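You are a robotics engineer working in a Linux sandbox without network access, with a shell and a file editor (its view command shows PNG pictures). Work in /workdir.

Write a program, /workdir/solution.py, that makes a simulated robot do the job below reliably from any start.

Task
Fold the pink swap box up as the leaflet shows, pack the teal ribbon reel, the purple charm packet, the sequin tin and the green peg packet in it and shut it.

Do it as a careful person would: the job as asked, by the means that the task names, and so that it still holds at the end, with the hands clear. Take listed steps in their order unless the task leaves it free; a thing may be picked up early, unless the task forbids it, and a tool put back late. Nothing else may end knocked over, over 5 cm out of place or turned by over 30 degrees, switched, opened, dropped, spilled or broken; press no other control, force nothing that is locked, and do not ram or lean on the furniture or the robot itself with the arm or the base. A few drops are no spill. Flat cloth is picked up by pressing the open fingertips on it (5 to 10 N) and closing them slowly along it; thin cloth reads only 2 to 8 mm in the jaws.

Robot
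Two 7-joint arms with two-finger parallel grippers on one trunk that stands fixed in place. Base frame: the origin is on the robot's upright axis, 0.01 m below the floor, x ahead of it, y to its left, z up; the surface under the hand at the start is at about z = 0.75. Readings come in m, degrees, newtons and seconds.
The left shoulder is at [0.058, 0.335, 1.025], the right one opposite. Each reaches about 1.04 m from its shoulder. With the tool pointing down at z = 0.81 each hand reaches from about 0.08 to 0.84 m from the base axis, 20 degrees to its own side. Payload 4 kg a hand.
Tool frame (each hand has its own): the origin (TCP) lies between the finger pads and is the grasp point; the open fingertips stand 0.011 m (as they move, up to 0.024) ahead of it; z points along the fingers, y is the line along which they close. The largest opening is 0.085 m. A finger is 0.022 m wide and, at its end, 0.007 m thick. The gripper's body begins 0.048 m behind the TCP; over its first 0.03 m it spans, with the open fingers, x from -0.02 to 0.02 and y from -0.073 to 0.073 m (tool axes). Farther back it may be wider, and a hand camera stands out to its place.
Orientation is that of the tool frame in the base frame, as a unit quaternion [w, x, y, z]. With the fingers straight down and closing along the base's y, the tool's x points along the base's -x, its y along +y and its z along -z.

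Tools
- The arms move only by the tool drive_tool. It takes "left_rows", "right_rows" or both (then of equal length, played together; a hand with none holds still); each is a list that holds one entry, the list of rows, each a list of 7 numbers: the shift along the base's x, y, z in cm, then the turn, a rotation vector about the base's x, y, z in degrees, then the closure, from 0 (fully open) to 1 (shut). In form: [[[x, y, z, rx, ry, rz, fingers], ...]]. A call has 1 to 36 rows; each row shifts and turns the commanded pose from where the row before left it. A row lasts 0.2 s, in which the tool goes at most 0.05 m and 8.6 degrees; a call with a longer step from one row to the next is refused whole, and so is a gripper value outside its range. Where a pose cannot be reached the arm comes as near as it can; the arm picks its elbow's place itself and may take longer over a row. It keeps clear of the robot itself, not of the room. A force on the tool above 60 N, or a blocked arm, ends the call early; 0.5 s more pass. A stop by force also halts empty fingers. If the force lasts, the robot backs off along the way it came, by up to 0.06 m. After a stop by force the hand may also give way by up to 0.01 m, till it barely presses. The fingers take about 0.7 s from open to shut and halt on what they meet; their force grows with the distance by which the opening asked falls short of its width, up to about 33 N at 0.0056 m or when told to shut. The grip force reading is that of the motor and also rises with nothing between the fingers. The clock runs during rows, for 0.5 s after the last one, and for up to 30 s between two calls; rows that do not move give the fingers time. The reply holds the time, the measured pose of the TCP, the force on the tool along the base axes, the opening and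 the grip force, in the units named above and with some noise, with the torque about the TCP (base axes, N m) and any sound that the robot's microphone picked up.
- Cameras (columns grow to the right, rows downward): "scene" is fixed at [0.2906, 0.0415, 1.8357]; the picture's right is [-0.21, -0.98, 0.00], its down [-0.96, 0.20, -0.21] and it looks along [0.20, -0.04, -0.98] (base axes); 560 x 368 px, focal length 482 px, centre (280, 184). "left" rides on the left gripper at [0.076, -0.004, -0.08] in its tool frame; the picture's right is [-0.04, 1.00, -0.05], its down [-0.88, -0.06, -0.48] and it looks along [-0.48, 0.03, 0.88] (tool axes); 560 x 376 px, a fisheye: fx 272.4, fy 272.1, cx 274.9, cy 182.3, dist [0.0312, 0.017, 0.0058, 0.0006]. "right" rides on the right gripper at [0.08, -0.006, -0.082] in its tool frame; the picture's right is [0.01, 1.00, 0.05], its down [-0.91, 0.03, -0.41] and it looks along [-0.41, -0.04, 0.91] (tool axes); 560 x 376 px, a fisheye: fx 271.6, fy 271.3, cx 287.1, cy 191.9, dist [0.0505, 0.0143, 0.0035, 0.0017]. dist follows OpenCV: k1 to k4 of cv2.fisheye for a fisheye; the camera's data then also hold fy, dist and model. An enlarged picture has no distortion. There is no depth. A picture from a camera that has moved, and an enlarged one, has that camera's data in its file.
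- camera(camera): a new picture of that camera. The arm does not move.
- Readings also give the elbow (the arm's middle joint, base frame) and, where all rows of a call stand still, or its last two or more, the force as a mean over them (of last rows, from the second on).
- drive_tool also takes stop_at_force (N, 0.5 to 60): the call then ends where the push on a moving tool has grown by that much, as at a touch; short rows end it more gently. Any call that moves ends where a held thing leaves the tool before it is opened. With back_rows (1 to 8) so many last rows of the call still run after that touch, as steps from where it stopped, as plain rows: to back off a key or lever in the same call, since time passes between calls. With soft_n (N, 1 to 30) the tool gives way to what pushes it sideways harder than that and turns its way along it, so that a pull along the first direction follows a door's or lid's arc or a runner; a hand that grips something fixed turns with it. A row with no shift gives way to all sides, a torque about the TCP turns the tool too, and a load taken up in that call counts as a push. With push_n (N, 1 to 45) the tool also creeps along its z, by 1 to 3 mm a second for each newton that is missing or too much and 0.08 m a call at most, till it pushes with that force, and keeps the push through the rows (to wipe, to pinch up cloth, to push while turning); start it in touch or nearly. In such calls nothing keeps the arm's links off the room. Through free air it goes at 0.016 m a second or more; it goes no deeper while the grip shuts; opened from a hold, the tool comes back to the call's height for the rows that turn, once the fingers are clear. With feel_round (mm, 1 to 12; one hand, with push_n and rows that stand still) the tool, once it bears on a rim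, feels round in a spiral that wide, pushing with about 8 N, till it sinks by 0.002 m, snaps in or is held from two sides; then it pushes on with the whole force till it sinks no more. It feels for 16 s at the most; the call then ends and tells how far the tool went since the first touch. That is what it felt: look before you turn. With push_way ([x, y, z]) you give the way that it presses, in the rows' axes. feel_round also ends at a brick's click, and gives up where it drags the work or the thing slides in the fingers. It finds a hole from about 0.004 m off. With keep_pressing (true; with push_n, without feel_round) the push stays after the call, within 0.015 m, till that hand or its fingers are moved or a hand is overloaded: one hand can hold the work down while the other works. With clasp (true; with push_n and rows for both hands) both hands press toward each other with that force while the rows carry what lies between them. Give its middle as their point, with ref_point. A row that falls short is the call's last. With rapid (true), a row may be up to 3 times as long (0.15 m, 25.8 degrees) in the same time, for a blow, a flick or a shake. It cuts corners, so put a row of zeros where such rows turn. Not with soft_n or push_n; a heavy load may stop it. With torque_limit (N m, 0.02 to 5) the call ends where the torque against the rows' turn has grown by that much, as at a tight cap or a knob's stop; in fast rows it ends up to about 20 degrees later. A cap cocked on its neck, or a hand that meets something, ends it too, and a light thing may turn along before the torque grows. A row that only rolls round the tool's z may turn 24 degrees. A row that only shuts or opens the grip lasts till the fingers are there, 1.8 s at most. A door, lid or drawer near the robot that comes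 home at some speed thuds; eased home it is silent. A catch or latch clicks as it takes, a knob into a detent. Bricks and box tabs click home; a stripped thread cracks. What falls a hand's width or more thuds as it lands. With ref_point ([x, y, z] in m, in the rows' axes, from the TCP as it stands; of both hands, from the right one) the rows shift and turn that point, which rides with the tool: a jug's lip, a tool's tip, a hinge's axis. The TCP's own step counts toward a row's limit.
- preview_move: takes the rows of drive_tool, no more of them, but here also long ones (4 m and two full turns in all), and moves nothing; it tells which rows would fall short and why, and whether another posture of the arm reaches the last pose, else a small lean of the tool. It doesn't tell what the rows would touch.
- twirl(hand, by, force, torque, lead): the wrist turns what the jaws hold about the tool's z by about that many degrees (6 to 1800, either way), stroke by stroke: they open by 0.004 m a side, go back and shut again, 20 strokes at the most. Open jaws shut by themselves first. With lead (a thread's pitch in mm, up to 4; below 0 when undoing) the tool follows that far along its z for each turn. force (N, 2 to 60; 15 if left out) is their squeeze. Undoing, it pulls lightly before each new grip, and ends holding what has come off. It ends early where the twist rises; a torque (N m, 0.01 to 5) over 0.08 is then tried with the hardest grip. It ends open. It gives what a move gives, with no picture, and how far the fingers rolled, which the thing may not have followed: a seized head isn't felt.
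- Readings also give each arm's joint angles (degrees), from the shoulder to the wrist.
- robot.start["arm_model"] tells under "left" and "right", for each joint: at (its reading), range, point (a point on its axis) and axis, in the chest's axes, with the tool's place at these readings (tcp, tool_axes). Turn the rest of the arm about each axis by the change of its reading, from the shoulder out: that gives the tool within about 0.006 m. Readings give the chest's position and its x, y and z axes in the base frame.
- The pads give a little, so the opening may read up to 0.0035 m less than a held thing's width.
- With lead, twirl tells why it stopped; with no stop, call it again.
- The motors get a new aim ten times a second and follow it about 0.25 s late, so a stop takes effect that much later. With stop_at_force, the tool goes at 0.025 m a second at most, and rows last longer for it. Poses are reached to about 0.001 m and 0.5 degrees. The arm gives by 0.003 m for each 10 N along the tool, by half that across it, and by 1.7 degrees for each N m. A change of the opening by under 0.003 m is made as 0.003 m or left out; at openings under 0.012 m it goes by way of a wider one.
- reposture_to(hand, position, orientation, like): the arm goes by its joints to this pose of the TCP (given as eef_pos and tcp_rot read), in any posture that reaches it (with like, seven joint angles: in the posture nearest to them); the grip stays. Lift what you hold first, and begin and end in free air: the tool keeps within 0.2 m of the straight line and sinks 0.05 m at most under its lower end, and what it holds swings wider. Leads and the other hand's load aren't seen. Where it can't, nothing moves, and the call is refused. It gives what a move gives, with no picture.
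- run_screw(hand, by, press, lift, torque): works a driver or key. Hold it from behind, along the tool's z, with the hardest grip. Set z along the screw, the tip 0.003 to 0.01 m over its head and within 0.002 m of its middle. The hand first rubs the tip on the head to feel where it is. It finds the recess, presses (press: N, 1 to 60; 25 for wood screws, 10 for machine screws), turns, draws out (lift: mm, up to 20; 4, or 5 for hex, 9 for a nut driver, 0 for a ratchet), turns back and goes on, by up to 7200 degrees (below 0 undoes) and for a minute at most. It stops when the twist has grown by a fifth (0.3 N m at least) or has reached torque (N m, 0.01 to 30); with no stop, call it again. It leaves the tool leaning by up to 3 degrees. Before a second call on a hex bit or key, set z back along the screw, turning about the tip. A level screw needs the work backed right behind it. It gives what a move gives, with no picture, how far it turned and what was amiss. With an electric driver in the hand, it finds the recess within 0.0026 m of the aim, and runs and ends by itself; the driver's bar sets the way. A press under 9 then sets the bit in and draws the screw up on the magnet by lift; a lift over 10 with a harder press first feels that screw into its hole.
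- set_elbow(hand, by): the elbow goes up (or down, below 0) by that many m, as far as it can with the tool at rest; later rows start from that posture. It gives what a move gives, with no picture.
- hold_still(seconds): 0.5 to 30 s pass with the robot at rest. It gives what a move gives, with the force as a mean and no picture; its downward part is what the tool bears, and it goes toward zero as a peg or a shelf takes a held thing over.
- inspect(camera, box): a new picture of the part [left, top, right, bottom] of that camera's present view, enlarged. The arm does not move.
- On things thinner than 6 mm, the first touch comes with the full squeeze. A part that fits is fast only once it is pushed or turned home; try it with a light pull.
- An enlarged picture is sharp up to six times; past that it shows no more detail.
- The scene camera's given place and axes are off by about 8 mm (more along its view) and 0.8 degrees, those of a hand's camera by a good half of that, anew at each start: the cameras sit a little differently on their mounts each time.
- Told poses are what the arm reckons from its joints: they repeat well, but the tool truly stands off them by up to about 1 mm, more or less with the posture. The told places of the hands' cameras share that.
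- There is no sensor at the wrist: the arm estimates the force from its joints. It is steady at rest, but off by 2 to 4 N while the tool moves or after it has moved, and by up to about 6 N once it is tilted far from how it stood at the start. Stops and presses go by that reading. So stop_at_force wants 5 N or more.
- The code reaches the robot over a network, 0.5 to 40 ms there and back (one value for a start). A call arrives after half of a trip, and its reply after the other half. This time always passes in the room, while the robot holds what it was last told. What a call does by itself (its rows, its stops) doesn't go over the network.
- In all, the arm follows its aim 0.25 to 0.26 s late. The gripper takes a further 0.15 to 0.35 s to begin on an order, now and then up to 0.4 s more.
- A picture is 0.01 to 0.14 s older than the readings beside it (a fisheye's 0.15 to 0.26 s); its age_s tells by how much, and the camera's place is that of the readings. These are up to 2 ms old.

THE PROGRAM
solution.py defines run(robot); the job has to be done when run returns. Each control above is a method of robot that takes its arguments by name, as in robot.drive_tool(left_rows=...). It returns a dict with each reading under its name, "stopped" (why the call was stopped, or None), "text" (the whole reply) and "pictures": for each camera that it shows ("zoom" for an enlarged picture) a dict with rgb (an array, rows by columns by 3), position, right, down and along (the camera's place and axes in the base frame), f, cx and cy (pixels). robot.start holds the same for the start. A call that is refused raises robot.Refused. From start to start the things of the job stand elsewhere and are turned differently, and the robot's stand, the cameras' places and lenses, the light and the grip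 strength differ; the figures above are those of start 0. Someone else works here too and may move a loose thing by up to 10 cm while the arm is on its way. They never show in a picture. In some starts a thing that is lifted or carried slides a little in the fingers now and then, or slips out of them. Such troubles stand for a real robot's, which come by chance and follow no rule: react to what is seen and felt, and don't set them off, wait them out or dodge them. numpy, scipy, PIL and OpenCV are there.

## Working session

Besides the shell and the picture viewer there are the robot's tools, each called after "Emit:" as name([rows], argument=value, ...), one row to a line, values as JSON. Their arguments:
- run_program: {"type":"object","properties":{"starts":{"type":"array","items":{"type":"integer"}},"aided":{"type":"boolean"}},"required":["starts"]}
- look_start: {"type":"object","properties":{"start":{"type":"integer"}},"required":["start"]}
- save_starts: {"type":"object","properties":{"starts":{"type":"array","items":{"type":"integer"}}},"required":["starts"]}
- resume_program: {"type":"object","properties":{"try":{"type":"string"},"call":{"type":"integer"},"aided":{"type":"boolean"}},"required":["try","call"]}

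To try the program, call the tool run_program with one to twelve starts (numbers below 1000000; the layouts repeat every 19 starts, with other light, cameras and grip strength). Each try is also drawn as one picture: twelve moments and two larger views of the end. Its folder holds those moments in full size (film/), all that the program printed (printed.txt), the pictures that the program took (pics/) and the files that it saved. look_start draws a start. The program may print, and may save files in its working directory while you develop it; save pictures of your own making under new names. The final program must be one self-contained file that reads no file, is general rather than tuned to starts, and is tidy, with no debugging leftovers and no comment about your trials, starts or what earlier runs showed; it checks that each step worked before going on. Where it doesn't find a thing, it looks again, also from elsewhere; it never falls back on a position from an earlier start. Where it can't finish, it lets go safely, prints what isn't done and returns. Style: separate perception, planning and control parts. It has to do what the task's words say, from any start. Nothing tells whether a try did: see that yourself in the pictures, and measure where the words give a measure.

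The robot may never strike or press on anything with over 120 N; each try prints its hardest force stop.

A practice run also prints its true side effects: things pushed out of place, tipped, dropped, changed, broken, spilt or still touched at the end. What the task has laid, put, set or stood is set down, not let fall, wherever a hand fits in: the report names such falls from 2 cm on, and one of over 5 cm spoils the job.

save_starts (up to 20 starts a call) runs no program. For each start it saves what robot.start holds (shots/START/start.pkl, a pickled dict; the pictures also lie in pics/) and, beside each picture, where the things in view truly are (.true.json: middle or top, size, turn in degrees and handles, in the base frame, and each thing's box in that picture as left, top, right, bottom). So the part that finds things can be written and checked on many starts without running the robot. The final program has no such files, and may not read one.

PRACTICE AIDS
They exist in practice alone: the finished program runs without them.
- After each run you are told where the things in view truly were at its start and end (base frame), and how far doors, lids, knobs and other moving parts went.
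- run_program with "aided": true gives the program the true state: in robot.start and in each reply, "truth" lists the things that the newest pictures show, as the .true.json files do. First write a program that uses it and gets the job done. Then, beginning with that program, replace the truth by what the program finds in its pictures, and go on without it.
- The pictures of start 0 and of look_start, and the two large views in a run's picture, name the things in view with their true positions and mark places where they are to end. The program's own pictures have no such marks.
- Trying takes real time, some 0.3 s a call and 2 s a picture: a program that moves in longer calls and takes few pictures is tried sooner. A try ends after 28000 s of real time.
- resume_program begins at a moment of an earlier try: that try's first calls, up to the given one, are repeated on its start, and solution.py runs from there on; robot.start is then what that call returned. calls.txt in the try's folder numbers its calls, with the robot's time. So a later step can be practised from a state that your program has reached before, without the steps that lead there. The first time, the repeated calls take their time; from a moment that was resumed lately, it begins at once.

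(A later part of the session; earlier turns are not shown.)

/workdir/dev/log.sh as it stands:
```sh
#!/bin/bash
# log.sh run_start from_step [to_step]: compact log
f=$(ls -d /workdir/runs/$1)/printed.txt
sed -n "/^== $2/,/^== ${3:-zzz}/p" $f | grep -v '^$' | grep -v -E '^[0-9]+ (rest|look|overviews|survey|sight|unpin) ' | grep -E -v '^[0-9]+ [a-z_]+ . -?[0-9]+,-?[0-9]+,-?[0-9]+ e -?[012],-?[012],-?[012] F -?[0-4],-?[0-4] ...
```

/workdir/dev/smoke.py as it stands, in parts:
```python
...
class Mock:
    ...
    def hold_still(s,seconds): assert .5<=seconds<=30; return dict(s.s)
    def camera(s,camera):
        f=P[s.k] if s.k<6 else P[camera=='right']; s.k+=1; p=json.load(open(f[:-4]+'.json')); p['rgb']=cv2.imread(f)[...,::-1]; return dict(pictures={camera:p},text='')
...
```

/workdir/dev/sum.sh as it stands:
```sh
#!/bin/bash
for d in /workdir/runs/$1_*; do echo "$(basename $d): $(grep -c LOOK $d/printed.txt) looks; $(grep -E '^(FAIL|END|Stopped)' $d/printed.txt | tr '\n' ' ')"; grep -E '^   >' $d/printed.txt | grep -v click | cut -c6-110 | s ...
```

Emit:
run_program(starts=[1,2,3,10,15,17], aided=true)

```text
start 1: the program ran to its end; ended at 1066 s after 482 calls; force stops 0; side effects: none; picture: runs/055_start1/film.png
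truly, at the start (base frame, m): pink swap box middle [0.507, -0.028, 0.746], turned -176.0 degrees; teal ribbon reel middle [0.609, 0.172, 0.754], turned -108.0 degrees; pink swap box inside top [0.507, -0.03, 0.747], turned -176.0 degrees; purple charm packet middle [0.825, 0.2, 0.753], turned 134.0 degrees; sequin tin middle [0.328, -0.415, 0.754], turned 6.0 degrees; green peg packet middle [0.43, -0.486, 0.754], turned 22.0 degrees; pink swap box right lid wing middle [0.428, -0.254, 0.746], turned to 0.0 degrees (shut 90.0, open 0.0); pink swap box lid middle [0.523, -0.244, 0.746], turned to 0.0 degrees (shut 90.0, open 0.0); pink swap box lid flap middle [0.531, -0.344, 0.746], turned to 0.0 degrees (shut 90.0, open 0.0); pink swap box right back ear middle [0.41, -0.146, 0.746], turned to 0.0 degrees (shut 90.0, open 0.0); pink swap box back wall middle [0.516, -0.139, 0.746], turned to -0.0 degrees (shut 90.0, open 0.0); pink swap box left lid wing middle [0.619, -0.24, 0.746], turned to 0.0 degrees (shut 90.0, open 0.0); pink swap box wall top middle [0.497, 0.11, 0.746], turned to -0.0 degrees (shut 90.0, open 0.0); pink swap box inner wall middle [0.495, 0.137, 0.746], turned to 0.0 degrees (shut 90.0, open 0.0); pink swap box front wall middle [0.499, 0.082, 0.746], turned to -0.0 degrees (shut 90.0, open 0.0); pink swap box right front ear middle [0.393, 0.076, 0.746], turned to -0.0 degrees (shut 90.0, open 0.0)
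truly, at the end (base frame, m): pink swap box inside top [0.478, 0.044, 0.747], turned -180.0 degrees; pink swap box wall top middle [0.478, 0.129, 0.794], turned to 86.5 degrees (shut 90.0, open 0.0); pink swap box front wall middle [0.478, 0.132, 0.77], turned to 89.4 degrees (shut 90.0, open 0.0); pink swap box inner wall middle [0.478, 0.125, 0.771], turned to 92.7 degrees (shut 90.0, open 0.0); pink swap box lid flap middle [0.478, 0.121, 0.772], turned to 86.2 degrees (shut 90.0, open 0.0); pink swap box lid middle [0.478, 0.039, 0.793], turned to 93.4 degrees (shut 90.0, open 0.0); pink swap box right side middle [0.396, 0.045, 0.77], turned to 89.4 degrees (shut 90.0, open 0.0); pink swap box back wall middle [0.478, -0.042, 0.77], turned to 87.5 degrees (shut 90.0, open 0.0); pink swap box left lid wing middle [0.554, 0.041, 0.774], turned to 94.0 degrees (shut 90.0, open 0.0); pink swap box left side middle [0.56, 0.046, 0.77], turned to 89.4 degrees (shut 90.0, open 0.0); leaflet middle [0.825, -0.247, 0.877], turned -103.0 degrees
truly, parts that move: pink swap box right lid wing turns from 90 (shut) to 0 (open) degrees: 0 at the start, 0 to 162.9 on the way, 97.2 at the end; pink swap box lid turns from 90 (shut) to 0 (open) degrees: 0 at the start, -2.3 to 93.4 on the way, 93.4 at the end; pink swap box lid flap turns from 90 (shut) to 0 (open) degrees: 0 at the start, 0 to 114 on the way, 86.2 at the end; pink swap box right back ear turns from 90 (shut) to 0 (open) degrees: 0 at the start, -5.8 to 154.4 on the way, 89.4 at the end; pink swap box back wall turns from 90 (shut) to 0 (open) degrees: -0 at the start, -0.1 to 90.5 on the way, 87.5 at the end; pink swap box left lid wing turns from 90 (shut) to 0 (open) degrees: 0 at the start, 0 to 157.7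 on the way, 94 at the end; pink swap box wall top turns from 90 (shut) to 0 (open) degrees: -0 at the start, -0 to 92.4 on the way, 86.5 at the end; pink swap box inner wall turns from 90 (shut) to 0 (open) degrees: 0 at the start, 0 to 108.6 on the way, 92.7 at the end

start 2: the program ran to its end; ended at 854 s after 399 calls; force stops 0; side effects: none; picture: runs/055_start2/film.png
truly, at the start (base frame, m): pink swap box middle [0.49, 0.122, 0.738], turned 155.0 degrees; teal ribbon reel middle [0.768, 0.26, 0.746], turned 122.0 degrees; pink swap box inside top [0.489, 0.121, 0.739], turned 155.0 degrees; purple charm packet middle [0.536, -0.256, 0.745], turned 35.0 degrees; sequin tin middle [0.697, -0.413, 0.746], turned 55.0 degrees; green peg packet middle [0.374, 0.346, 0.745], turned 167.0 degrees; pink swap box inner wall middle [0.56, 0.272, 0.738], turned to 0.0 degrees (shut 90.0, open 0.0); pink swap box wall top middle [0.549, 0.247, 0.738], turned to -0.0 degrees (shut 90.0, open 0.0); pink swap box right front ear middle [0.442, 0.269, 0.738], turned to -0.0 degrees (shut 90.0, open 0.0); pink swap box front wall middle [0.537, 0.223, 0.738], turned to -0.0 degrees (shut 90.0, open 0.0); pink swap box left front ear middle [0.633, 0.179, 0.738], turned to -0.0 degrees (shut 90.0, open 0.0); pink swap box left lid wing middle [0.482, -0.117, 0.738], turned to 0.0 degrees (shut 90.0, open 0.0); pink swap box lid flap middle [0.354, -0.164, 0.738], turned to 0.0 degrees (shut 90.0, open 0.0); pink swap box lid middle [0.397, -0.073, 0.738], turned to 0.0 degrees (shut 90.0, open 0.0); pink swap box right side middle [0.394, 0.168, 0.738], turned to 0.0 degrees (shut 90.0, open 0.0); pink swap box right lid wing middle [0.309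, -0.035, 0.738], turned to 0.0 degrees (shut 90.0, open 0.0)
truly, at the end (base frame, m): pink swap box inside top [0.434, 0.045, 0.739], turned -176.0 degrees; pink swap box wall top middle [0.428, 0.13, 0.786], turned to 89.9 degrees (shut 90.0, open 0.0); pink swap box front wall middle [0.428, 0.133, 0.762], turned to 89.5 degrees (shut 90.0, open 0.0); pink swap box left front ear middle [0.48, 0.133, 0.762], turned to 89.6 degrees (shut 90.0, open 0.0); pink swap box inner wall middle [0.428, 0.126, 0.762], turned to 90.7 degrees (shut 90.0, open 0.0); pink swap box lid flap middle [0.429, 0.122, 0.763], turned to 84.4 degrees (shut 90.0, open 0.0); pink swap box lid middle [0.435, 0.039, 0.784], turned to 93.8 degrees (shut 90.0, open 0.0); pink swap box left side middle [0.515, 0.052, 0.762], turned to 89.7 degrees (shut 90.0, open 0.0); pink swap box left lid wing middle [0.509, 0.047, 0.765], turned to 95.5 degrees (shut 90.0, open 0.0); pink swap box back wall middle [0.44, -0.041, 0.762], turned to 87.5 degrees (shut 90.0, open 0.0); pink swap box right lid wing middle [0.36, 0.037, 0.765], turned to 97.1 degrees (shut 90.0, open 0.0); pink swap box right side middle [0.353, 0.041, 0.762], turned to 89.7 degrees (shut 90.0, open 0.0)
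truly, parts that move: pink swap box inner wall turns from 90 (shut) to 0 (open) degrees: 0 at the start, 0 to 108.8 on the way, 90.7 at the end; pink swap box wall top turns from 90 (shut) to 0 (open) degrees: -0 at the start, -0.4 to 93.7 on the way, 89.9 at the end; pink swap box right front ear turns from 90 (shut) to 0 (open) degrees: -0 at the start, -55.6 to 156 on the way, 89.6 at the end; pink swap box front wall turns from 90 (shut) to 0 (open) degrees: -0 at the start, -0.1 to 90.5 on the way, 89.5 at the end; pink swap box left front ear turns from 90 (shut) to 0 (open) degrees: -0 at the start, -66.5 to 155.1 on the way, 89.6 at the end; pink swap box left lid wing turns from 90 (shut) to 0 (open) degrees: 0 at the start, 0 to 160.6 on the way, 95.5 at the end; pink swap box lid flap turns from 90 (shut) to 0 (open) degrees: 0 at the start, 0 to 105 on the way, 84.4 at the end; pink swap box lid turns from 90 (shut) to 0 (open) degrees: 0 at the start, -2.2 to 93.8 on the way, 93.8 at the end

start 3: the program ran to its end; ended at 975 s after 453 calls; force stops 0; side effects: none; picture: runs/055_start3/film.png
truly, at the start (base frame, m): pink swap box middle [0.651, -0.078, 0.732], turned 163.0 degrees; teal ribbon reel middle [0.571, 0.129, 0.74], turned -70.0 degrees; pink swap box inside top [0.65, -0.08, 0.733], turned 163.0 degrees; purple charm packet middle [0.803, -0.53, 0.739], turned -82.0 degrees; sequin tin middle [0.673, 0.239, 0.739], turned -127.0 degrees; green peg packet middle [0.481, -0.498, 0.739], turned -66.0 degrees; pink swap box lid flap middle [0.558, -0.382, 0.732], turned to 0.0 degrees (shut 90.0, open 0.0); pink swap box right lid wing middle [0.495, -0.26, 0.732], turned to 0.0 degrees (shut 90.0, open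 0.0); pink swap box lid middle [0.588, -0.285, 0.732], turned to 0.0 degrees (shut 90.0, open 0.0); pink swap box left lid wing middle [0.678, -0.316, 0.732], turned to 0.0 degrees (shut 90.0, open 0.0); pink swap box right back ear middle [0.518, -0.153, 0.732], turned to 0.0 degrees (shut 90.0, open 0.0); pink swap box back wall middle [0.618, -0.184, 0.732], turned to -0.0 degrees (shut 90.0, open 0.0); pink swap box right front ear middle [0.583, 0.06, 0.732], turned to -0.0 degrees (shut 90.0, open 0.0); pink swap box left back ear middle [0.719, -0.214, 0.732], turned to 0.0 degrees (shut 90.0, open 0.0); pink swap box right side middle [0.55, -0.047, 0.732], turned to 0.0 degrees (shut 90.0, open 0.0); pink swap box wall top middle [0.691, 0.054, 0.732], turned to -0.0 degrees (shut 90.0, open 0.0)
truly, at the end (base frame, m): pink swap box middle [0.584, 0.041, 0.732], turned 180.0 degrees; teal ribbon reel middle [0.626, 0.007, 0.743], turned -59.0 degrees; pink swap box inside top [0.584, 0.039, 0.733], turned 180.0 degrees; purple charm packet middle [0.62, 0.074, 0.742], turned 180.0 degrees; sequin tin middle [0.543, 0.008, 0.742], turned -132.0 degrees; green peg packet middle [0.552, 0.074, 0.742], turned 0.0 degrees; pink swap box lid flap middle [0.582, -0.276, 0.732], turned to 0.0 degrees (shut 90.0, open 0.0); pink swap box right lid wing middle [0.508, -0.178, 0.75], turned to 95.4 degrees (shut 90.0, open 0.0); pink swap box right front ear middle [0.532, 0.124, 0.756], turned to 89.6 degrees (shut 90.0, open 0.0); pink swap box lid middle [0.583, -0.176, 0.732], turned to -0.0 degrees (shut 90.0, open 0.0); pink swap box wall top middle [0.584, 0.124, 0.78], turned to 87.9 degrees (shut 90.0, open 0.0); pink swap box front wall middle [0.584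, 0.128, 0.756], turned to 89.4 degrees (shut 90.0, open 0.0); pink swap box inner wall middle [0.584, 0.12, 0.756], turned to 91.2 degrees (shut 90.0, open 0.0); pink swap box left lid wing middle [0.658, -0.179, 0.75], turned to 94.8 degrees (shut 90.0, open 0.0); pink swap box left front ear middle [0.637, 0.124, 0.756], turned to 89.6 degrees (shut 90.0, open 0.0); pink swap box right side middle [0.502, 0.041, 0.756], turned to 90.0 degrees (shut 90.0, open 0.0)
truly, parts that move: pink swap box lid flap turns from 90 (shut) to 0 (open) degrees: 0 at the start, 0 to 7 on the way, 0 at the end; pink swap box right lid wing turns from 90 (shut) to 0 (open) degrees: 0 at the start, -0.1 to 159.9 on the way, 95.4 at the end; pink swap box lid turns from 90 (shut) to 0 (open) degrees: 0 at the start, -0.1 to 0.2 on the way, -0 at the end; pink swap box left lid wing turns from 90 (shut) to 0 (open) degrees: 0 at the start, 0 to 158.9 on the way, 94.8 at the end; pink swap box right back ear turns from 90 (shut) to 0 (open) degrees: 0 at the start, -27.9 to 160 on the way, 85.6 at the end; pink swap box back wall turns from 90 (shut) to 0 (open) degrees: -0 at the start, -0.4 to 0.1 on the way, 0 at the end; pink swap box right front ear turns from 90 (shut) to 0 (open) degrees: -0 at the start, -27.9 to 156.7 on the way, 89.6 at the end; pink swap box left back ear turns from 90 (shut) to 0 (open) degrees: 0 at the start, -57.7 to 158.7 on the way, 84.7 at the end

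start 10: the program ran to its end; ended at 910 s after 416 calls; force stops 0; side effects: none; picture: runs/055_start10/film.png
truly, at the start (base frame, m): pink swap box middle [0.484, -0.096, 0.744], turned -20.0 degrees; teal ribbon reel middle [0.745, -0.366, 0.752], turned 37.0 degrees; pink swap box inside top [0.484, -0.094, 0.746], turned -20.0 degrees; purple charm packet middle [0.494, 0.484, 0.752], turned 62.0 degrees; sequin tin middle [0.48, 0.365, 0.753], turned -105.0 degrees; green peg packet middle [0.454, -0.385, 0.752], turned -6.0 degrees; pink swap box left lid wing middle [0.469, 0.143, 0.744], turned to 0.0 degrees (shut 90.0, open 0.0); pink swap box lid flap middle [0.593, 0.202, 0.744], turned to 0.0 degrees (shut 90.0, open 0.0); pink swap box lid middle [0.558, 0.108, 0.744], turned to 0.0 degrees (shut 90.0, open 0.0); pink swap box left back ear middle [0.423, 0.044, 0.744], turned to 0.0 degrees (shut 90.0, open 0.0); pink swap box right lid wing middle [0.649, 0.078, 0.744], turned to 0.0 degrees (shut 90.0, open 0.0); pink swap box back wall middle [0.522, 0.008, 0.744], turned to -0.0 degrees (shut 90.0, open 0.0); pink swap box front wall middle [0.446, -0.2, 0.744], turned to -0.0 degrees (shut 90.0, open 0.0); pink swap box wall top middle [0.436, -0.225, 0.744], turned to -0.0 degrees (shut 90.0, open 0.0); pink swap box inner wall middle [0.427, -0.251, 0.744], turned to 0.0 degrees (shut 90.0, open 0.0); pink swap box left front ear middle [0.346, -0.165, 0.744], turned to -0.0 degrees (shut 90.0, open 0.0)
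truly, at the end (base frame, m): pink swap box middle [0.431, -0.047, 0.744], turned -4.0 degrees; teal ribbon reel middle [0.478, -0.017, 0.755], turned 36.0 degrees; pink swap box inside top [0.431, -0.045, 0.746], turned -4.0 degrees; purple charm packet middle [0.466, -0.082, 0.755], turned -4.0 degrees; sequin tin middle [0.395, -0.01, 0.756], turned -131.0 degrees; green peg packet middle [0.397, -0.076, 0.755], turned -4.0 degrees; pink swap box wall top middle [0.425, -0.13, 0.792], turned to 90.4 degrees (shut 90.0, open 0.0); pink swap box front wall middle [0.425, -0.134, 0.768], turned to 89.4 degrees (shut 90.0, open 0.0); pink swap box right front ear middle [0.478, -0.134, 0.769], turned to 89.6 degrees (shut 90.0, open 0.0); pink swap box inner wall middle [0.425, -0.127, 0.769], turned to 90.1 degrees (shut 90.0, open 0.0); pink swap box lid flap middle [0.426, -0.122, 0.773], turned to 85.7 degrees (shut 90.0, open 0.0); pink swap box left front ear middle [0.373, -0.126, 0.769], turned to 89.6 degrees (shut 90.0, open 0.0); pink swap box lid middle [0.432, -0.04, 0.793], turned to 92.4 degrees (shut 90.0, open 0.0); pink swap box right lid wing middle [0.506, -0.048, 0.774], turned to 95.8 degrees (shut 90.0, open 0.0); pink swap box right side middle [0.513, -0.053, 0.768], turned to 89.3 degrees (shut 90.0, open 0.0); pink swap box back wall middle [0.437, 0.041, 0.768], turned to 87.4 degrees (shut 90.0, open 0.0)
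truly, parts that move: pink swap box left lid wing turns from 90 (shut) to 0 (open) degrees: 0 at the start, 0 to 163.4 on the way, 97.1 at the end; pink swap box lid flap turns from 90 (shut) to 0 (open) degrees: 0 at the start, 0 to 112.4 on the way, 85.7 at the end; pink swap box lid turns from 90 (shut) to 0 (open) degrees: 0 at the start, -2 to 92.5 on the way, 92.4 at the end; pink swap box left back ear turns from 90 (shut) to 0 (open) degrees: 0 at the start, -62.9 to 161.2 on the way, 89.4 at the end; pink swap box right lid wing turns from 90 (shut) to 0 (open) degrees: 0 at the start, 0 to 161.3 on the way, 95.8 at the end; pink swap box back wall turns from 90 (shut) to 0 (open) degrees: -0 at the start, -0.1 to 90.5 on the way, 87.4 at the end; pink swap box front wall turns from 90 (shut) to 0 (open) degrees: -0 at the start, -0.1 to 90.5 on the way, 89.4 at the end; pink swap box wall top turns from 90 (shut) to 0 (open) degrees: -0 at the start, -0 to 91.1 on the way, 90.4 at the end

start 15: the program ran to its end; ended at 973 s after 461 calls; force stops 0; side effects: none; picture: runs/055_start15/film.png
truly, at the start (base frame, m): pink swap box middle [0.579, 0.137, 0.733], turned -150.0 degrees; teal ribbon reel middle [0.511, 0.513, 0.741], turned -2.0 degrees; pink swap box inside top [0.58, 0.135, 0.735], turned -150.0 degrees; purple charm packet middle [0.384, 0.374, 0.741], turned 8.0 degrees; sequin tin middle [0.561, -0.271, 0.742], turned 41.0 degrees; green peg packet middle [0.725, -0.22, 0.741], turned -169.0 degrees; pink swap box inner wall middle [0.496, 0.28, 0.733], turned to 0.0 degrees (shut 90.0, open 0.0); pink swap box wall top middle [0.51, 0.256, 0.733], turned to -0.0 degrees (shut 90.0, open 0.0); pink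 swap box left front ear middle [0.614, 0.287, 0.733], turned to -0.0 degrees (shut 90.0, open 0.0); pink swap box front wall middle [0.524, 0.233, 0.733], turned to -0.0 degrees (shut 90.0, open 0.0); pink swap box right side middle [0.488, 0.084, 0.733], turned to 0.0 degrees (shut 90.0, open 0.0); pink swap box right back ear middle [0.544, -0.011, 0.733], turned to 0.0 degrees (shut 90.0, open 0.0); pink swap box right front ear middle [0.432, 0.181, 0.733], turned to -0.0 degrees (shut 90.0, open 0.0); pink swap box left side middle [0.671, 0.19, 0.733], turned to 0.0 degrees (shut 90.0, open 0.0); pink swap box right lid wing middle [0.607, -0.101, 0.733], turned to 0.0 degrees (shut 90.0, open 0.0); pink swap box back wall middle [0.635, 0.041, 0.733], turned to -0.0 degrees (shut 90.0, open 0.0)
truly, at the end (base frame, m): pink swap box inside top [0.525, 0.035, 0.735], turned -177.0 degrees; pink swap box wall top middle [0.521, 0.12, 0.781], turned to 89.5 degrees (shut 90.0, open 0.0); pink swap box front wall middle [0.521, 0.124, 0.758], turned to 89.5 degrees (shut 90.0, open 0.0); pink swap box inner wall middle [0.521, 0.117, 0.758], turned to 91.1 degrees (shut 90.0, open 0.0); pink swap box lid flap middle [0.521, 0.112, 0.763], turned to 85.9 degrees (shut 90.0, open 0.0); pink swap box back wall middle [0.529, -0.051, 0.758], turned to 87.3 degrees (shut 90.0, open 0.0); pink swap box lid middle [0.525, 0.03, 0.782], turned to 92.3 degrees (shut 90.0, open 0.0); pink swap box right lid wing middle [0.451, 0.029, 0.763], turned to 97.5 degrees (shut 90.0, open 0.0); pink swap box right side middle [0.444, 0.033, 0.758], turned to 90.7 degrees (shut 90.0, open 0.0); pink swap box left lid wing middle [0.6, 0.037, 0.763], turned to 95.5 degrees (shut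 90.0, open 0.0); pink swap box left side middle [0.606, 0.041, 0.758], turned to 89.6 degrees (shut 90.0, open 0.0)
truly, parts that move: pink swap box inner wall turns from 90 (shut) to 0 (open) degrees: 0 at the start, 0 to 108.7 on the way, 91.1 at the end; pink swap box wall top turns from 90 (shut) to 0 (open) degrees: -0 at the start, -0 to 92.2 on the way, 89.5 at the end; pink swap box left front ear turns from 90 (shut) to 0 (open) degrees: -0 at the start, -46.5 to 146.3 on the way, 89.6 at the end; pink swap box front wall turns from 90 (shut) to 0 (open) degrees: -0 at the start, -0.1 to 91 on the way, 89.5 at the end; pink swap box right side turns from 90 (shut) to 0 (open) degrees: 0 at the start, 0 to 157.4 on the way, 90.7 at the end; pink swap box right back ear turns from 90 (shut) to 0 (open) degrees: 0 at the start, -67.7 to 159.8 on the way, 89.4 at the end; pink swap box right front ear turns from 90 (shut) to 0 (open) degrees: -0 at the start, -67.8 to 165 on the way, 89.6 at the end; pink swap box left side turns from 90 (shut) to 0 (open) degrees: 0 at the start, 0 to 151.4 on the way, 89.6 at the end

start 17: the program ran to its end; ended at 954 s after 445 calls; force stops 0; side effects: none; picture: runs/055_start17/film.png
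truly, at the start (base frame, m): pink swap box middle [0.584, 0.108, 0.748], turned 155.0 degrees; teal ribbon reel middle [0.653, 0.38, 0.757], turned 154.0 degrees; pink swap box inside top [0.583, 0.107, 0.75], turned 155.0 degrees; purple charm packet middle [0.607, -0.224, 0.755], turned -50.0 degrees; sequin tin middle [0.431, 0.22, 0.756], turned -102.0 degrees; green peg packet middle [0.559, -0.327, 0.755], turned -18.0 degrees; pink swap box left lid wing middle [0.576, -0.131, 0.748], turned to 0.0 degrees (shut 90.0, open 0.0); pink swap box lid middle [0.491, -0.087, 0.748], turned to 0.0 degrees (shut 90.0, open 0.0); pink swap box lid flap middle [0.447, -0.178, 0.748], turned to 0.0 degrees (shut 90.0, open 0.0); pink swap box right lid wing middle [0.403, -0.049, 0.748], turned to 0.0 degrees (shut 90.0, open 0.0); pink swap box left back ear middle [0.631, -0.036, 0.748], turned to 0.0 degrees (shut 90.0, open 0.0); pink swap box back wall middle [0.536, 0.008, 0.748], turned to -0.0 degrees (shut 90.0, open 0.0); pink swap box right front ear middle [0.537, 0.255, 0.748], turned to -0.0 degrees (shut 90.0, open 0.0); pink swap box right side middle [0.488, 0.154, 0.748], turned to 0.0 degrees (shut 90.0, open 0.0); pink swap box right back ear middle [0.441, 0.054, 0.748], turned to 0.0 degrees (shut 90.0, open 0.0); pink swap box front wall middle [0.631, 0.208, 0.748], turned to -0.0 degrees (shut 90.0, open 0.0)
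truly, at the end (base frame, m): pink swap box inside top [0.477, 0.043, 0.75], turned 180.0 degrees; pink swap box wall top middle [0.478, 0.128, 0.796], turned to 90.0 degrees (shut 90.0, open 0.0); pink swap box front wall middle [0.478, 0.131, 0.772], turned to 89.5 degrees (shut 90.0, open 0.0); pink swap box inner wall middle [0.478, 0.125, 0.772], turned to 90.6 degrees (shut 90.0, open 0.0); pink swap box lid flap middle [0.478, 0.12, 0.773], turned to 84.6 degrees (shut 90.0, open 0.0); pink swap box left front ear middle [0.531, 0.127, 0.772], turned to 89.6 degrees (shut 90.0, open 0.0); pink swap box lid middle [0.477, 0.037, 0.794], turned to 93.6 degrees (shut 90.0, open 0.0); pink swap box right side middle [0.396, 0.045, 0.772], turned to 89.5 degrees (shut 90.0, open 0.0); pink swap box right lid wing middle [0.403, 0.041, 0.776], turned to 97.4 degrees (shut 90.0, open 0.0); pink swap box back wall middle [0.477, -0.043, 0.772], turned to 87.5 degrees (shut 90.0, open 0.0); pink swap box left lid wing middle [0.553, 0.04, 0.776], turned to 95.8 degrees (shut 90.0, open 0.0); pink swap box left side middle [0.559, 0.044, 0.772], turned to 89.5 degrees (shut 90.0, open 0.0)
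truly, parts that move: pink swap box left lid wing turns from 90 (shut) to 0 (open) degrees: 0 at the start, 0 to 161.7 on the way, 95.8 at the end; pink swap box lid turns from 90 (shut) to 0 (open) degrees: 0 at the start, -1.8 to 93.6 on the way, 93.6 at the end; pink swap box lid flap turns from 90 (shut) to 0 (open) degrees: 0 at the start, 0 to 112.7 on the way, 84.6 at the end; pink swap box right lid wing turns from 90 (shut) to 0 (open) degrees: 0 at the start, 0 to 164.3 on the way, 97.4 at the end; pink swap box left back ear turns from 90 (shut) to 0 (open) degrees: 0 at the start, -65.5 to 161.4 on the way, 89.4 at the end; pink swap box back wall turns from 90 (shut) to 0 (open) degrees: -0 at the start, -0 to 90.5 on the way, 87.5 at the end; pink swap box right front ear turns from 90 (shut) to 0 (open) degrees: -0 at the start, -53.1 to 160.1 on the way, 89.6 at the end; pink swap box right side turns from 90 (shut) to 0 (open) degrees: 0 at the start, 0 to 153.1 on the way, 89.5 at the end
```

```bash
cd /workdir; cp -r src dev/src_055; dev/sum.sh 055; dev/log.sh 055_start3 raise_back pack | cut -c1-170 | head -70
```

```text
055_start1: 42 looks; END NW=97 lid=93 flap=86 NBE=89 back=88 FW=94 top=86 inner=93 front=89 NFE=90 NS=89 FS=89 FFE=90 FBE=89 
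055_start10: 34 looks; END NW=97 flap=86 lid=92 NBE=89 FW=96 back=87 front=89 top=90 inner=90 NFE=90 NS=89 FBE=89 FS=89 FFE=90 
055_start15: 36 looks; END inner=91 top=90 FFE=90 front=90 NS=91 NBE=89 NFE=90 FS=90 NW=98 back=87 FBE=89 lid=92 FW=96 flap=86 
055_start17: 35 looks; END FW=96 lid=94 flap=85 NW=97 FBE=89 back=88 NFE=90 NS=90 NBE=89 front=90 top=90 FS=90 inner=91 FFE=90 
055_start2: 33 looks; END inner=91 top=90 NFE=90 front=90 FFE=90 FW=96 flap=84 lid=94 NS=90 NW=97 NBE=89 back=88 FS=90 FBE=89 
055_start3: 35 looks; FAIL stand_lid_up the lid does not stand END flap=0 NW=95 lid=-0 FW=95 NBE=86 back=0 NFE=90 FBE=85 NS=90 top=88 front=89 inner=91 FS=90 FFE=90 
      1 stopped in row 4 (right hand): the held thing left the tool; the commanded pose is now the measured one
== raise_back_wall 201 t 458.9
205 pin l -32,-1,4 e -2,-1,16 F 1,5,24  [-9 4 1 y0] 
206 pin l -32,-1,4 e -2,-4,16 F -1,1,23  [-9 4 1 y0] 
208 LOOK fit 0.68 [1 0 1 y0] moved 11 
211 trace r -344,-1,1 e -15,-1,5 F -19,1,9  [4 -1 1 y0] 
212 trace r -337,0,20 e -18,0,0 F -22,0,0  [11 -2 1 y-1] flap=7
213 trace r -357,1,27 e -1,1,0 F 2,0,1  [7 -3 1 y-1] flap=1
215 LOOK fit 0.59 [1 -1 1 y0] moved 6 flap 20/1
222 swing_lid r -200,0,211 e -133,0,-30 F 0,0,0  [0 -1 1 y0] 
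224 swing_lid   [0 -1 1 y0] 
225 swing_lid r -310,-1,65 e 9,-1,49 F 1,1,1  [0 -1 1 y0] 
== fold_flap_and_wings 226 t 525.2
232 pin l -193,-2,4 e -3,-2,16 F 0,3,21  [-3 2 1 y0] 
233 pin l -193,-2,4 e -3,-4,16 F -1,1,21  [-3 2 1 y0] 
237 LOOK fit 0.47 [1 0 1 y0] moved 5 flap 6/0
243 LOOK fit 0.48 [2 0 1 y0] moved 1 flap 5/0
246 trace r -212,117,-2 e 0,10,2 F 1,18,9  [4 -5 1 y2] 
247 trace r -214,108,16 e -2,10,-2 F -1,15,0  [5 -4 1 y3] NW=27
248 trace r -212,134,27 e 0,-1,1 F 0,-2,0  [3 0 1 y3] NW=13
250 LOOK fit 0.60 [1 0 1 y0] moved 2 NW 24/13
253 trace r -234,60,13 e 1,-2,4 F 1,2,7  [1 2 1 y1] NW=157
254 fold_up   [1 2 1 y1] NW=160
255 trace r -235,104,23 e 0,-1,1 F 0,0,0  [1 3 1 y1] NW=95
257 LOOK fit 0.54 [1 -1 1 y0] moved 4 NW 94/95
260 trace r -215,-118,1 e -3,-10,5 F -2,-14,2  [0 7 1 y-1] 
261 trace r -215,-108,25 e -3,-10,6 F -4,-14,3  [-1 9 1 y-1] FW=36
262 trace r -212,-136,28 e 0,0,1 F -1,1,-1  [-1 7 1 y-1] FW=14
264 LOOK fit 0.49 [0 -2 1 y0] moved 9 FW 16/14
267 trace r -235,-63,14 e 0,-2,4 F 1,0,6  [-1 -3 1 y0] FW=157
268 fold_up   [-1 -3 1 y0] FW=159
269 trace r -235,-106,24 e 0,-1,1 F 0,1,1  [-1 -3 1 y0] FW=95
271 LOOK fit 0.52 [1 0 1 y0] moved 3 FW 96/95
== pack 277 t 650.0
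```

View /workdir/runs/055_start1/film.png

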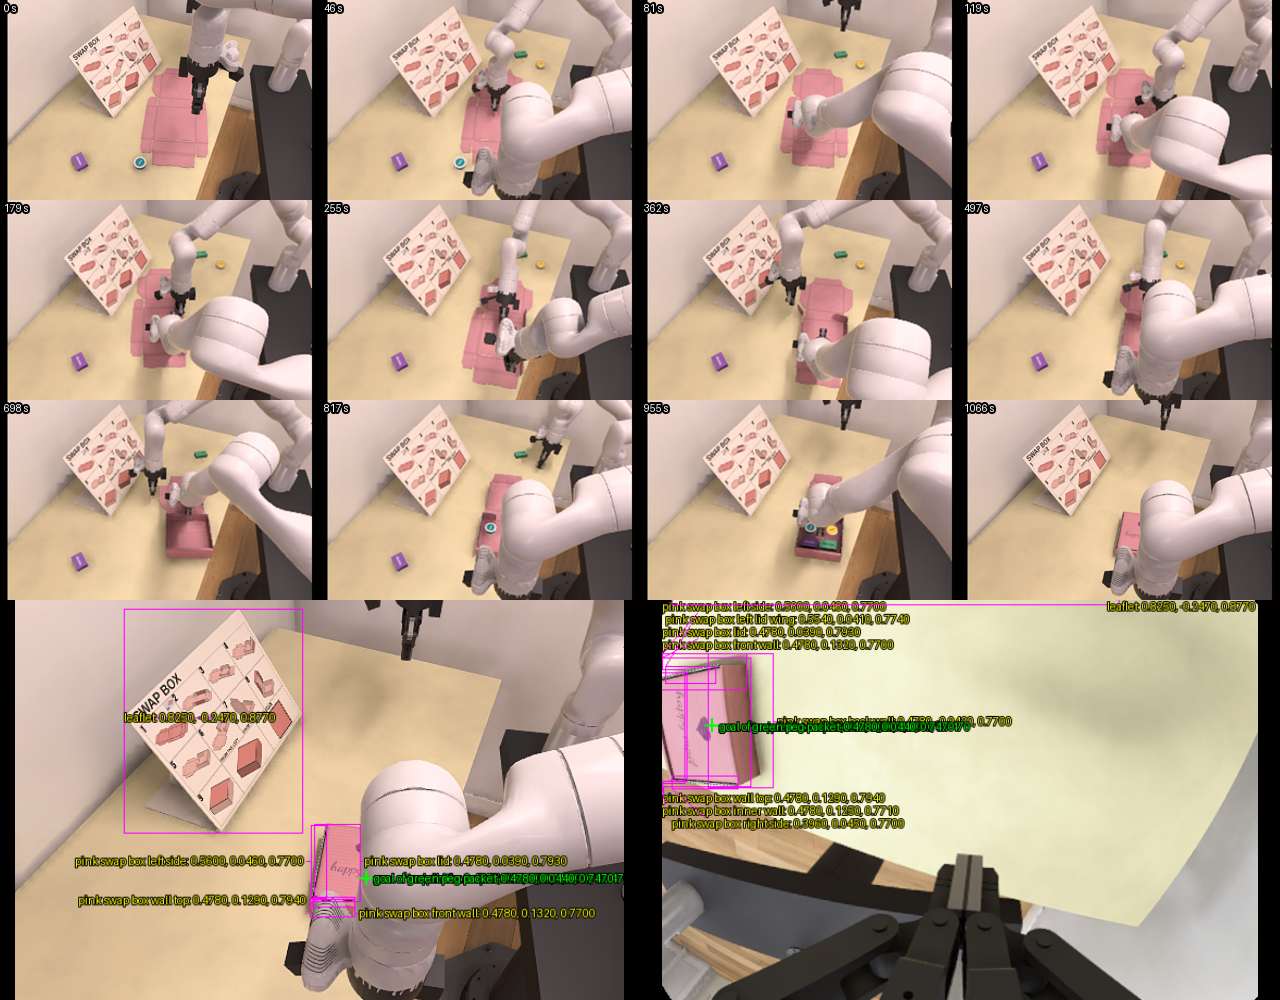

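```bash
cd /workdir && for s in 1 2 3 10 15 17; do echo start $s; dev/log.sh 055_start$s raise_back fold_flap | cut -c1-150 | sed -n 2,16p; done; sed -n 209,216p runs/055_start3/calls.txt | cut -c1-400
```

```text
start 1
217 pin l -30,0,3 e 0,0,15 F 6,7,29  [-8 4 0 y0] 
218 pin l -30,0,3 e -4,-4,15 F 0,2,27  [-8 4 0 y0] 
220 LOOK fit 0.63 [1 0 0 y0] moved 9 
223 trace r -343,-2,0 e -14,-2,4 F -22,1,10  [4 0 0 y0] 
224 trace r -333,-1,21 e -14,-1,2 F -19,1,6  [9 -1 0 y0] flap=31
225 trace r -357,0,26 e 0,0,-1 F 2,0,-2  [9 -1 0 y0] flap=15
227 LOOK fit 0.56 [0 1 0 y0] moved 9 flap 58/15
230 raise_bac r -311,-1,16 e -1,-1,0 F -3,2,2 g36.0/1  [-1 1 0 y0] flap=18
231 swing_lid r -306,1,15 e 3,1,0 F 0,2,1 g2.7/36  [-1 1 0 y0] flap=46
232 swing_lid r -310,1,16 e 8,1,0 F 9,3,0 g2.7/36  [-5 1 0 y0] 
233 swing_lid r -68,0,231 e -1,0,-3 F -1,3,-24 g2.7/36  [-7 0 3 y0 t2] flap=16 NBE=90 back=90 FBE=90
234 swing_lid   [-7 0 3 y0 t2] 
235 swing_lid r -314,-2,21 e -1,-2,5 F 3,2,1 g2.7/35  [-8 1 0 y0] flap=46 NBE=83 back=3 FBE=88
== fold_flap_and_wings 235 t 559.7
start 2
183 pin l -30,0,4 e 0,0,16 F 7,6,34  [-6 4 1 y0] 
184 pin l -30,0,4 e -3,-3,16 F 0,0,29  [-6 4 1 y0] 
186 LOOK fit 0.68 [1 2 1 y0] moved 8 
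189 trace r -344,-2,1 e -15,-2,5 F -26,4,13  [5 2 1 y0] 
190 trace r -333,0,22 e -15,0,3 F -23,1,7  [9 2 1 y0] flap=33
191 trace r -358,0,27 e -1,0,0 F 0,0,0  [8 2 1 y0] flap=16
193 LOOK fit 0.64 [4 0 1 y0] moved 4 flap 16/16
196 raise_bac r -310,0,16 e -1,0,0 F -5,-1,0 g36.3/1  [3 0 1 y0] 
197 swing_lid r -307,1,16 e 2,1,1 F -1,-1,0 g3.1/17  [2 0 1 y0] flap=46
198 swing_lid r -312,2,17 e 6,2,0 F 10,-3,-1 g3.1/17  [-1 0 1 y0] 
199 swing_lid r -138,2,224 e -70,2,-11 F 0,0,-18 g3.1/17  [-2 1 1 y0] flap=23 back=72 FBE=88
200 swing_lid r -69,1,233 e -1,1,-2 F -4,1,-22 g3.1/17  [-3 0 2 y0 t1] flap=17 NBE=90 back=90 FBE=90
201 swing_lid   [-2 0 2 y0 t1] 
202 swing_lid r -315,-1,23 e -1,-1,7 F 5,1,2 g3.1/17  [-5 0 1 y0] flap=44 NBE=87 back=3 FBE=85
== fold_flap_and_wings 202 t 463.4
start 3
205 pin l -32,-1,4 e -2,-1,16 F 1,5,24  [-9 4 1 y0] 
206 pin l -32,-1,4 e -2,-4,16 F -1,1,23  [-9 4 1 y0] 
208 LOOK fit 0.68 [1 0 1 y0] moved 11 
211 trace r -344,-1,1 e -15,-1,5 F -19,1,9  [4 -1 1 y0] 
212 trace r -337,0,20 e -18,0,0 F -22,0,0  [11 -2 1 y-1] flap=7
213 trace r -357,1,27 e -1,1,0 F 2,0,1  [7 -3 1 y-1] flap=1
215 LOOK fit 0.59 [1 -1 1 y0] moved 6 flap 20/1
222 swing_lid r -200,0,211 e -133,0,-30 F 0,0,0  [0 -1 1 y0] 
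224 swing_lid   [0 -1 1 y0] 
225 swing_lid r -310,-1,65 e 9,-1,49 F 1,1,1  [0 -1 1 y0] 
== fold_flap_and_wings 226 t 525.2
start 10
203 pin r -29,0,4 e 1,0,16 F 7,6,36  [-6 3 0 y-1] 
204 pin r -29,0,4 e -3,-3,16 F 0,2,34  [-6 3 0 y-1] 
206 LOOK fit 0.67 [1 0 0 y-1] moved 7 
209 trace l -346,-1,1 e -17,-1,5 F -28,2,13  [2 0 0 y-1] 
210 trace l -337,-1,23 e -18,-1,4 F -26,3,13  [5 0 0 y-1] flap=35
211 trace l -358,-1,27 e -1,-1,-1 F 1,0,0  [5 0 0 y-1] flap=18
213 LOOK fit 0.68 [1 2 0 y-1] moved 4 flap 17/18
216 raise_bac l -312,-1,15 e -3,-1,0 F -1,2,2 g36.0/1  [1 2 0 y-1] 
217 swing_lid l -308,-1,16 e 1,-1,1 F 1,1,2 g3.2/37  [1 2 0 y-1] flap=46
218 swing_lid l -310,0,17 e 8,0,1 F 14,-1,1 g2.8/38  [0 2 0 y0] 
219 swing_lid l -70,0,229 e -2,0,-4 F -1,2,-11 g3.2/38  [-1 2 0 y0] flap=18 NBE=90 back=89 FBE=90
220 swing_lid   [-1 2 0 y0] 
221 swing_lid l -312,-1,22 e 0,-1,5 F 6,5,4 g3.2/38  [-2 2 0 y0] flap=45 NBE=87 back=2 FBE=86
== fold_flap_and_wings 221 t 519.6
start 15
222 pin l -30,-1,4 e 0,-1,16 F 4,7,29  [-5 6 0 y1] 
223 pin l -30,0,4 e -2,-4,16 F 0,1,27  [-5 6 0 y1] 
225 LOOK fit 0.58 [1 2 0 y0] moved 7 
228 trace r -346,-1,1 e -17,-1,5 F -23,2,8  [2 2 0 y0] 
229 trace r -337,0,24 e -18,0,5 F -24,0,11  [5 1 0 y0] flap=35
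230 trace r -357,0,27 e 0,0,0 F -2,1,-2  [5 1 0 y0] flap=18
232 LOOK fit 0.58 [3 2 0 y1] moved 2 flap 19/18
235 raise_bac r -310,0,16 e -1,0,0 F -5,1,0 g36.4/0  [3 2 0 y1] 
236 swing_lid r -306,0,16 e 3,0,1 F -3,0,1 g3.2/17  [3 2 0 y1] flap=46
237 swing_lid r -308,1,17 e 10,1,1 F 7,-1,1 g3.2/18  [1 2 0 y0] flap=44
238 swing_lid r -68,0,230 e 0,0,-2 F -6,-2,-20 g3.2/17  [0 1 1 y1] NBE=90 back=89 FBE=90 flap=18
239 swing_lid   [0 1 1 y1] 
240 swing_lid r -311,-1,21 e 0,-1,5 F 0,-1,0 g3.2/17  [-1 2 0 y1] NBE=86 back=2 FBE=85 flap=45
== fold_flap_and_wings 240 t 545.9
start 17
215 pin l -30,-1,4 e 0,-1,16 F 8,7,34  [-6 3 0 y0] 
216 pin l -30,-1,4 e -4,-5,16 F -1,1,32  [-6 3 0 y0] 
218 LOOK fit 0.66 [2 1 0 y1] moved 8 
221 trace r -345,-1,1 e -16,-1,5 F -24,2,12  [4 1 0 y1] 
222 trace r -335,0,23 e -17,0,3 F -24,2,9  [7 1 0 y1] flap=33
223 trace r -357,1,26 e 0,1,-1 F -1,3,-1  [7 1 0 y1] flap=17
225 LOOK fit 0.63 [2 2 0 y1] moved 5 flap 26/17
228 raise_bac r -311,1,15 e -2,1,0 F -5,2,2 g36.3/1  [2 2 0 y1] 
229 swing_lid r -307,1,15 e 2,1,-1 F -1,3,2 g3.1/19  [2 2 0 y1] flap=47
230 swing_lid r -310,2,17 e 8,2,0 F 10,2,1 g3.1/19  [0 2 0 y0] flap=44
231 swing_lid r -67,1,230 e 0,1,-3 F -2,1,-23 g3.1/19  [-1 2 1 y1 t1] flap=17 FBE=90 back=90 NBE=90
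232 swing_lid   [-1 2 1 y1] 
233 swing_lid r -312,0,22 e 0,0,5 F 4,4,2 g3.1/19  [-2 2 0 y1] flap=45 FBE=87 back=2 NBE=85
== fold_flap_and_wings 233 t 524.3
209 475.2 s drive_tool
210 476.9 s drive_tool
211 480.4 s drive_tool
212 484.4 s drive_tool
213 486.7 s drive_tool
214 491.2 s drive_tool
215 491.2 s camera
216 493.1 s drive_tool
```

```bash
cd /workdir && cat dev/build.py dev/ed.py && cp solution.py dev/sol_055.py && cat > solution.py <<'E'
import numpy as np
def run(robot):
    r=robot.start
    print({k:r[k] for k in r if k.startswith('right_')})
    for t in r['truth']: print(t['name'],t['centre'],t.get('now'),t.get('tilt'))
    robot.camera(camera='right'); robot.camera(camera='left'); r=robot.camera(camera='scene')
    r=robot.hold_still(seconds=0.5)
    print({k:r[k] for k in r if k.startswith('right_')})
    for t in r['truth']:
        if 'lid' in t['name']: print(t['name'],t['centre'],t.get('now'),t.get('tilt'))
E
```

```text
import sys,glob,json
# build.py final | build.py dev [until] [run[,run..] first]
s=''.join(open(f).read() for f in sorted(glob.glob('/workdir/src/*.py'))).rstrip()+'\n'
if sys.argv[1]=='dev':
    a=sys.argv[2:]+[None]*3; R=[]
    for pat in (a[1] or '').split(','):
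        for f in sorted(glob.glob(f'/workdir/runs/{pat}/states.json')) if pat else []:
            d=json.load(open(f))
            if a[2] in d: R.append(d[a[2]]); print(f.split('/')[3],'resume at call',R[-1][0])
    s+=f'import zlib\nUNTIL={a[0]!r}; FIRST={a[2]!r}; N0=0; RESUME={R!r}\n'+open('/workdir/dev/debug.py').read()
import os
if os.environ.get('EXP'): s+=open(os.environ['EXP']).read()
open('/workdir/solution.py','w').write(s); compile(s,'solution.py','exec')
import glob
def rep(a,b,n=1):
    hit=[f for f in glob.glob('/workdir/src/*.py')+['/workdir/dev/debug.py'] if a in open(f).read()]
    assert len(hit)==1,(hit,a[:70]); s=open(hit[0]).read(); assert n==0 or s.count(a)==n,(s.count(a),a[:70]); open(hit[0],'w').write(s.replace(a,b))
def between(a,b,new):
    hit=[f for f in glob.glob('/workdir/src/*.py') if a in open(f).read()]; assert len(hit)==1,(hit,a)
    s=open(hit[0]).read(); i=s.index(a); j=s.index(b,i+1) if b else len(s); open(hit[0],'w').write(s[:i]+new+s[j:])
```

Emit:
resume_program(try="055_start3", call=212, aided=true)

```text
start 3: the program crashed; ended at 484 s after 0 calls; force stops 0; side effects: swap box is still touched; swap box flap is still touched; picture: runs/056_start3/film.png
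truly, at the start (base frame, m): pink swap box middle [0.651, -0.078, 0.732], turned 163.0 degrees; teal ribbon reel middle [0.571, 0.129, 0.74], turned -70.0 degrees; pink swap box inside top [0.65, -0.08, 0.733], turned 163.0 degrees; purple charm packet middle [0.803, -0.53, 0.739], turned -82.0 degrees; sequin tin middle [0.673, 0.239, 0.739], turned -127.0 degrees; green peg packet middle [0.481, -0.498, 0.739], turned -66.0 degrees; pink swap box lid flap middle [0.558, -0.382, 0.732], turned to 0.0 degrees (shut 90.0, open 0.0); pink swap box right lid wing middle [0.495, -0.26, 0.732], turned to 0.0 degrees (shut 90.0, open 0.0); pink swap box lid middle [0.588, -0.285, 0.732], turned to 0.0 degrees (shut 90.0, open 0.0); pink swap box left lid wing middle [0.678, -0.316, 0.732], turned to 0.0 degrees (shut 90.0, open 0.0); pink swap box right back ear middle [0.518, -0.153, 0.732], turned to 0.0 degrees (shut 90.0, open 0.0); pink swap box back wall middle [0.618, -0.184, 0.732], turned to -0.0 degrees (shut 90.0, open 0.0); pink swap box right front ear middle [0.583, 0.06, 0.732], turned to -0.0 degrees (shut 90.0, open 0.0); pink swap box left back ear middle [0.719, -0.214, 0.732], turned to 0.0 degrees (shut 90.0, open 0.0); pink swap box right side middle [0.55, -0.047, 0.732], turned to 0.0 degrees (shut 90.0, open 0.0); pink swap box wall top middle [0.691, 0.054, 0.732], turned to -0.0 degrees (shut 90.0, open 0.0)
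truly, at the end (base frame, m): pink swap box middle [0.533, 0.047, 0.732], turned -178.0 degrees; teal ribbon reel middle [0.582, 0.432, 0.74], turned -48.0 degrees; pink swap box inside top [0.533, 0.045, 0.733], turned -178.0 degrees; purple charm packet middle [0.803, -0.53, 0.739], turned -82.0 degrees; sequin tin middle [0.693, 0.476, 0.739], turned -118.0 degrees; green peg packet middle [0.481, -0.498, 0.739], turned -66.0 degrees; pink swap box lid flap middle [0.545, -0.27, 0.747], turned to 7.1 degrees (shut 90.0, open 0.0); pink swap box left side middle [0.615, 0.05, 0.756], turned to 90.0 degrees (shut 90.0, open 0.0); pink swap box right side middle [0.452, 0.044, 0.756], turned to 89.9 degrees (shut 90.0, open 0.0); pink swap box left back ear middle [0.591, -0.037, 0.756], turned to 84.8 degrees (shut 90.0, open 0.0); pink swap box inner wall middle [0.53, 0.126, 0.756], turned to 91.2 degrees (shut 90.0, open 0.0); pink swap box right back ear middle [0.482, -0.041, 0.756], turned to 85.7 degrees (shut 90.0, open 0.0); pink swap box front wall middle [0.53, 0.133, 0.756], turned to 89.4 degrees (shut 90.0, open 0.0); pink swap box wall top middle [0.53, 0.13, 0.78], turned to 88.0 degrees (shut 90.0, open 0.0); pink swap box back wall middle [0.537, -0.064, 0.732], turned to 0.0 degrees (shut 90.0, open 0.0); pink swap box left front ear middle [0.582, 0.132, 0.756], turned to 89.6 degrees (shut 90.0, open 0.0)
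truly, parts that move: pink swap box lid flap turns from 90 (shut) to 0 (open) degrees: 0 at the start, 0 to 7.1 on the way, 7.1 at the end; pink swap box right lid wing turns from 90 (shut) to 0 (open) degrees: 0 at the start, 0 to 0 on the way, 0 at the end; pink swap box lid turns from 90 (shut) to 0 (open) degrees: 0 at the start, -0.1 to 0.2 on the way, 0 at the end; pink swap box left lid wing turns from 90 (shut) to 0 (open) degrees: 0 at the start, 0 to 0 on the way, 0 at the end; pink swap box right back ear turns from 90 (shut) to 0 (open) degrees: 0 at the start, -27.9 to 160 on the way, 85.7 at the end; pink swap box back wall turns from 90 (shut) to 0 (open) degrees: -0 at the start, -0.4 to 0.1 on the way, 0 at the end; pink swap box right front ear turns from 90 (shut) to 0 (open) degrees: -0 at the start, -27.9 to 156.7 on the way, 89.6 at the end; pink swap box left back ear turns from 90 (shut) to 0 (open) degrees: 0 at the start, -57.7 to 158.7 on the way, 84.8 at the end
{'right_eef_pos': [0.5469, -0.2989, 0.7738], 'right_tcp_rot': [0.023, 0.718, -0.696, 0.023], 'right_contact_force': [1.2, -22.1, -0.3], 'right_ft_torque': [-0.39, 0.0, 0.0], 'right_finger_gap': 0.0, 'right_grasp_force': 27.4, 'right_joint angles': [23.5, 46.3, 28.1, 98.0, -24.5, 42.1, -72.6], 'right_elbow': [0.3427, -0.214, 1.3131]}
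pink swap box [0.533, 0.047, 0.732] None 0
teal ribbon reel [0.582, 0.432, 0.74] None 0
Traceback (most recent call last):
  File "solution.py", line 5, in run
    for t in r['truth']: print(t['name'],t['centre'],t.get('now'),t.get('tilt'))
                                         ~^^^^^^^^^^
KeyError: 'centre'
```

```bash
cd /workdir && cat > solution.py <<'E'
import numpy as np
def run(robot):
    robot.camera(camera='right'); robot.camera(camera='left'); r=robot.camera(camera='scene')
    for t in r['truth']:
        if 'lid' in t['name'] or 'back wall' in t['name']: print(t['name'],t.get('centre'),t.get('now'),t.get('tilt'),t.get('size'))
    robot.inspect(camera='scene',box=[280,60,480,220])
E
```

```text
(no output)
```

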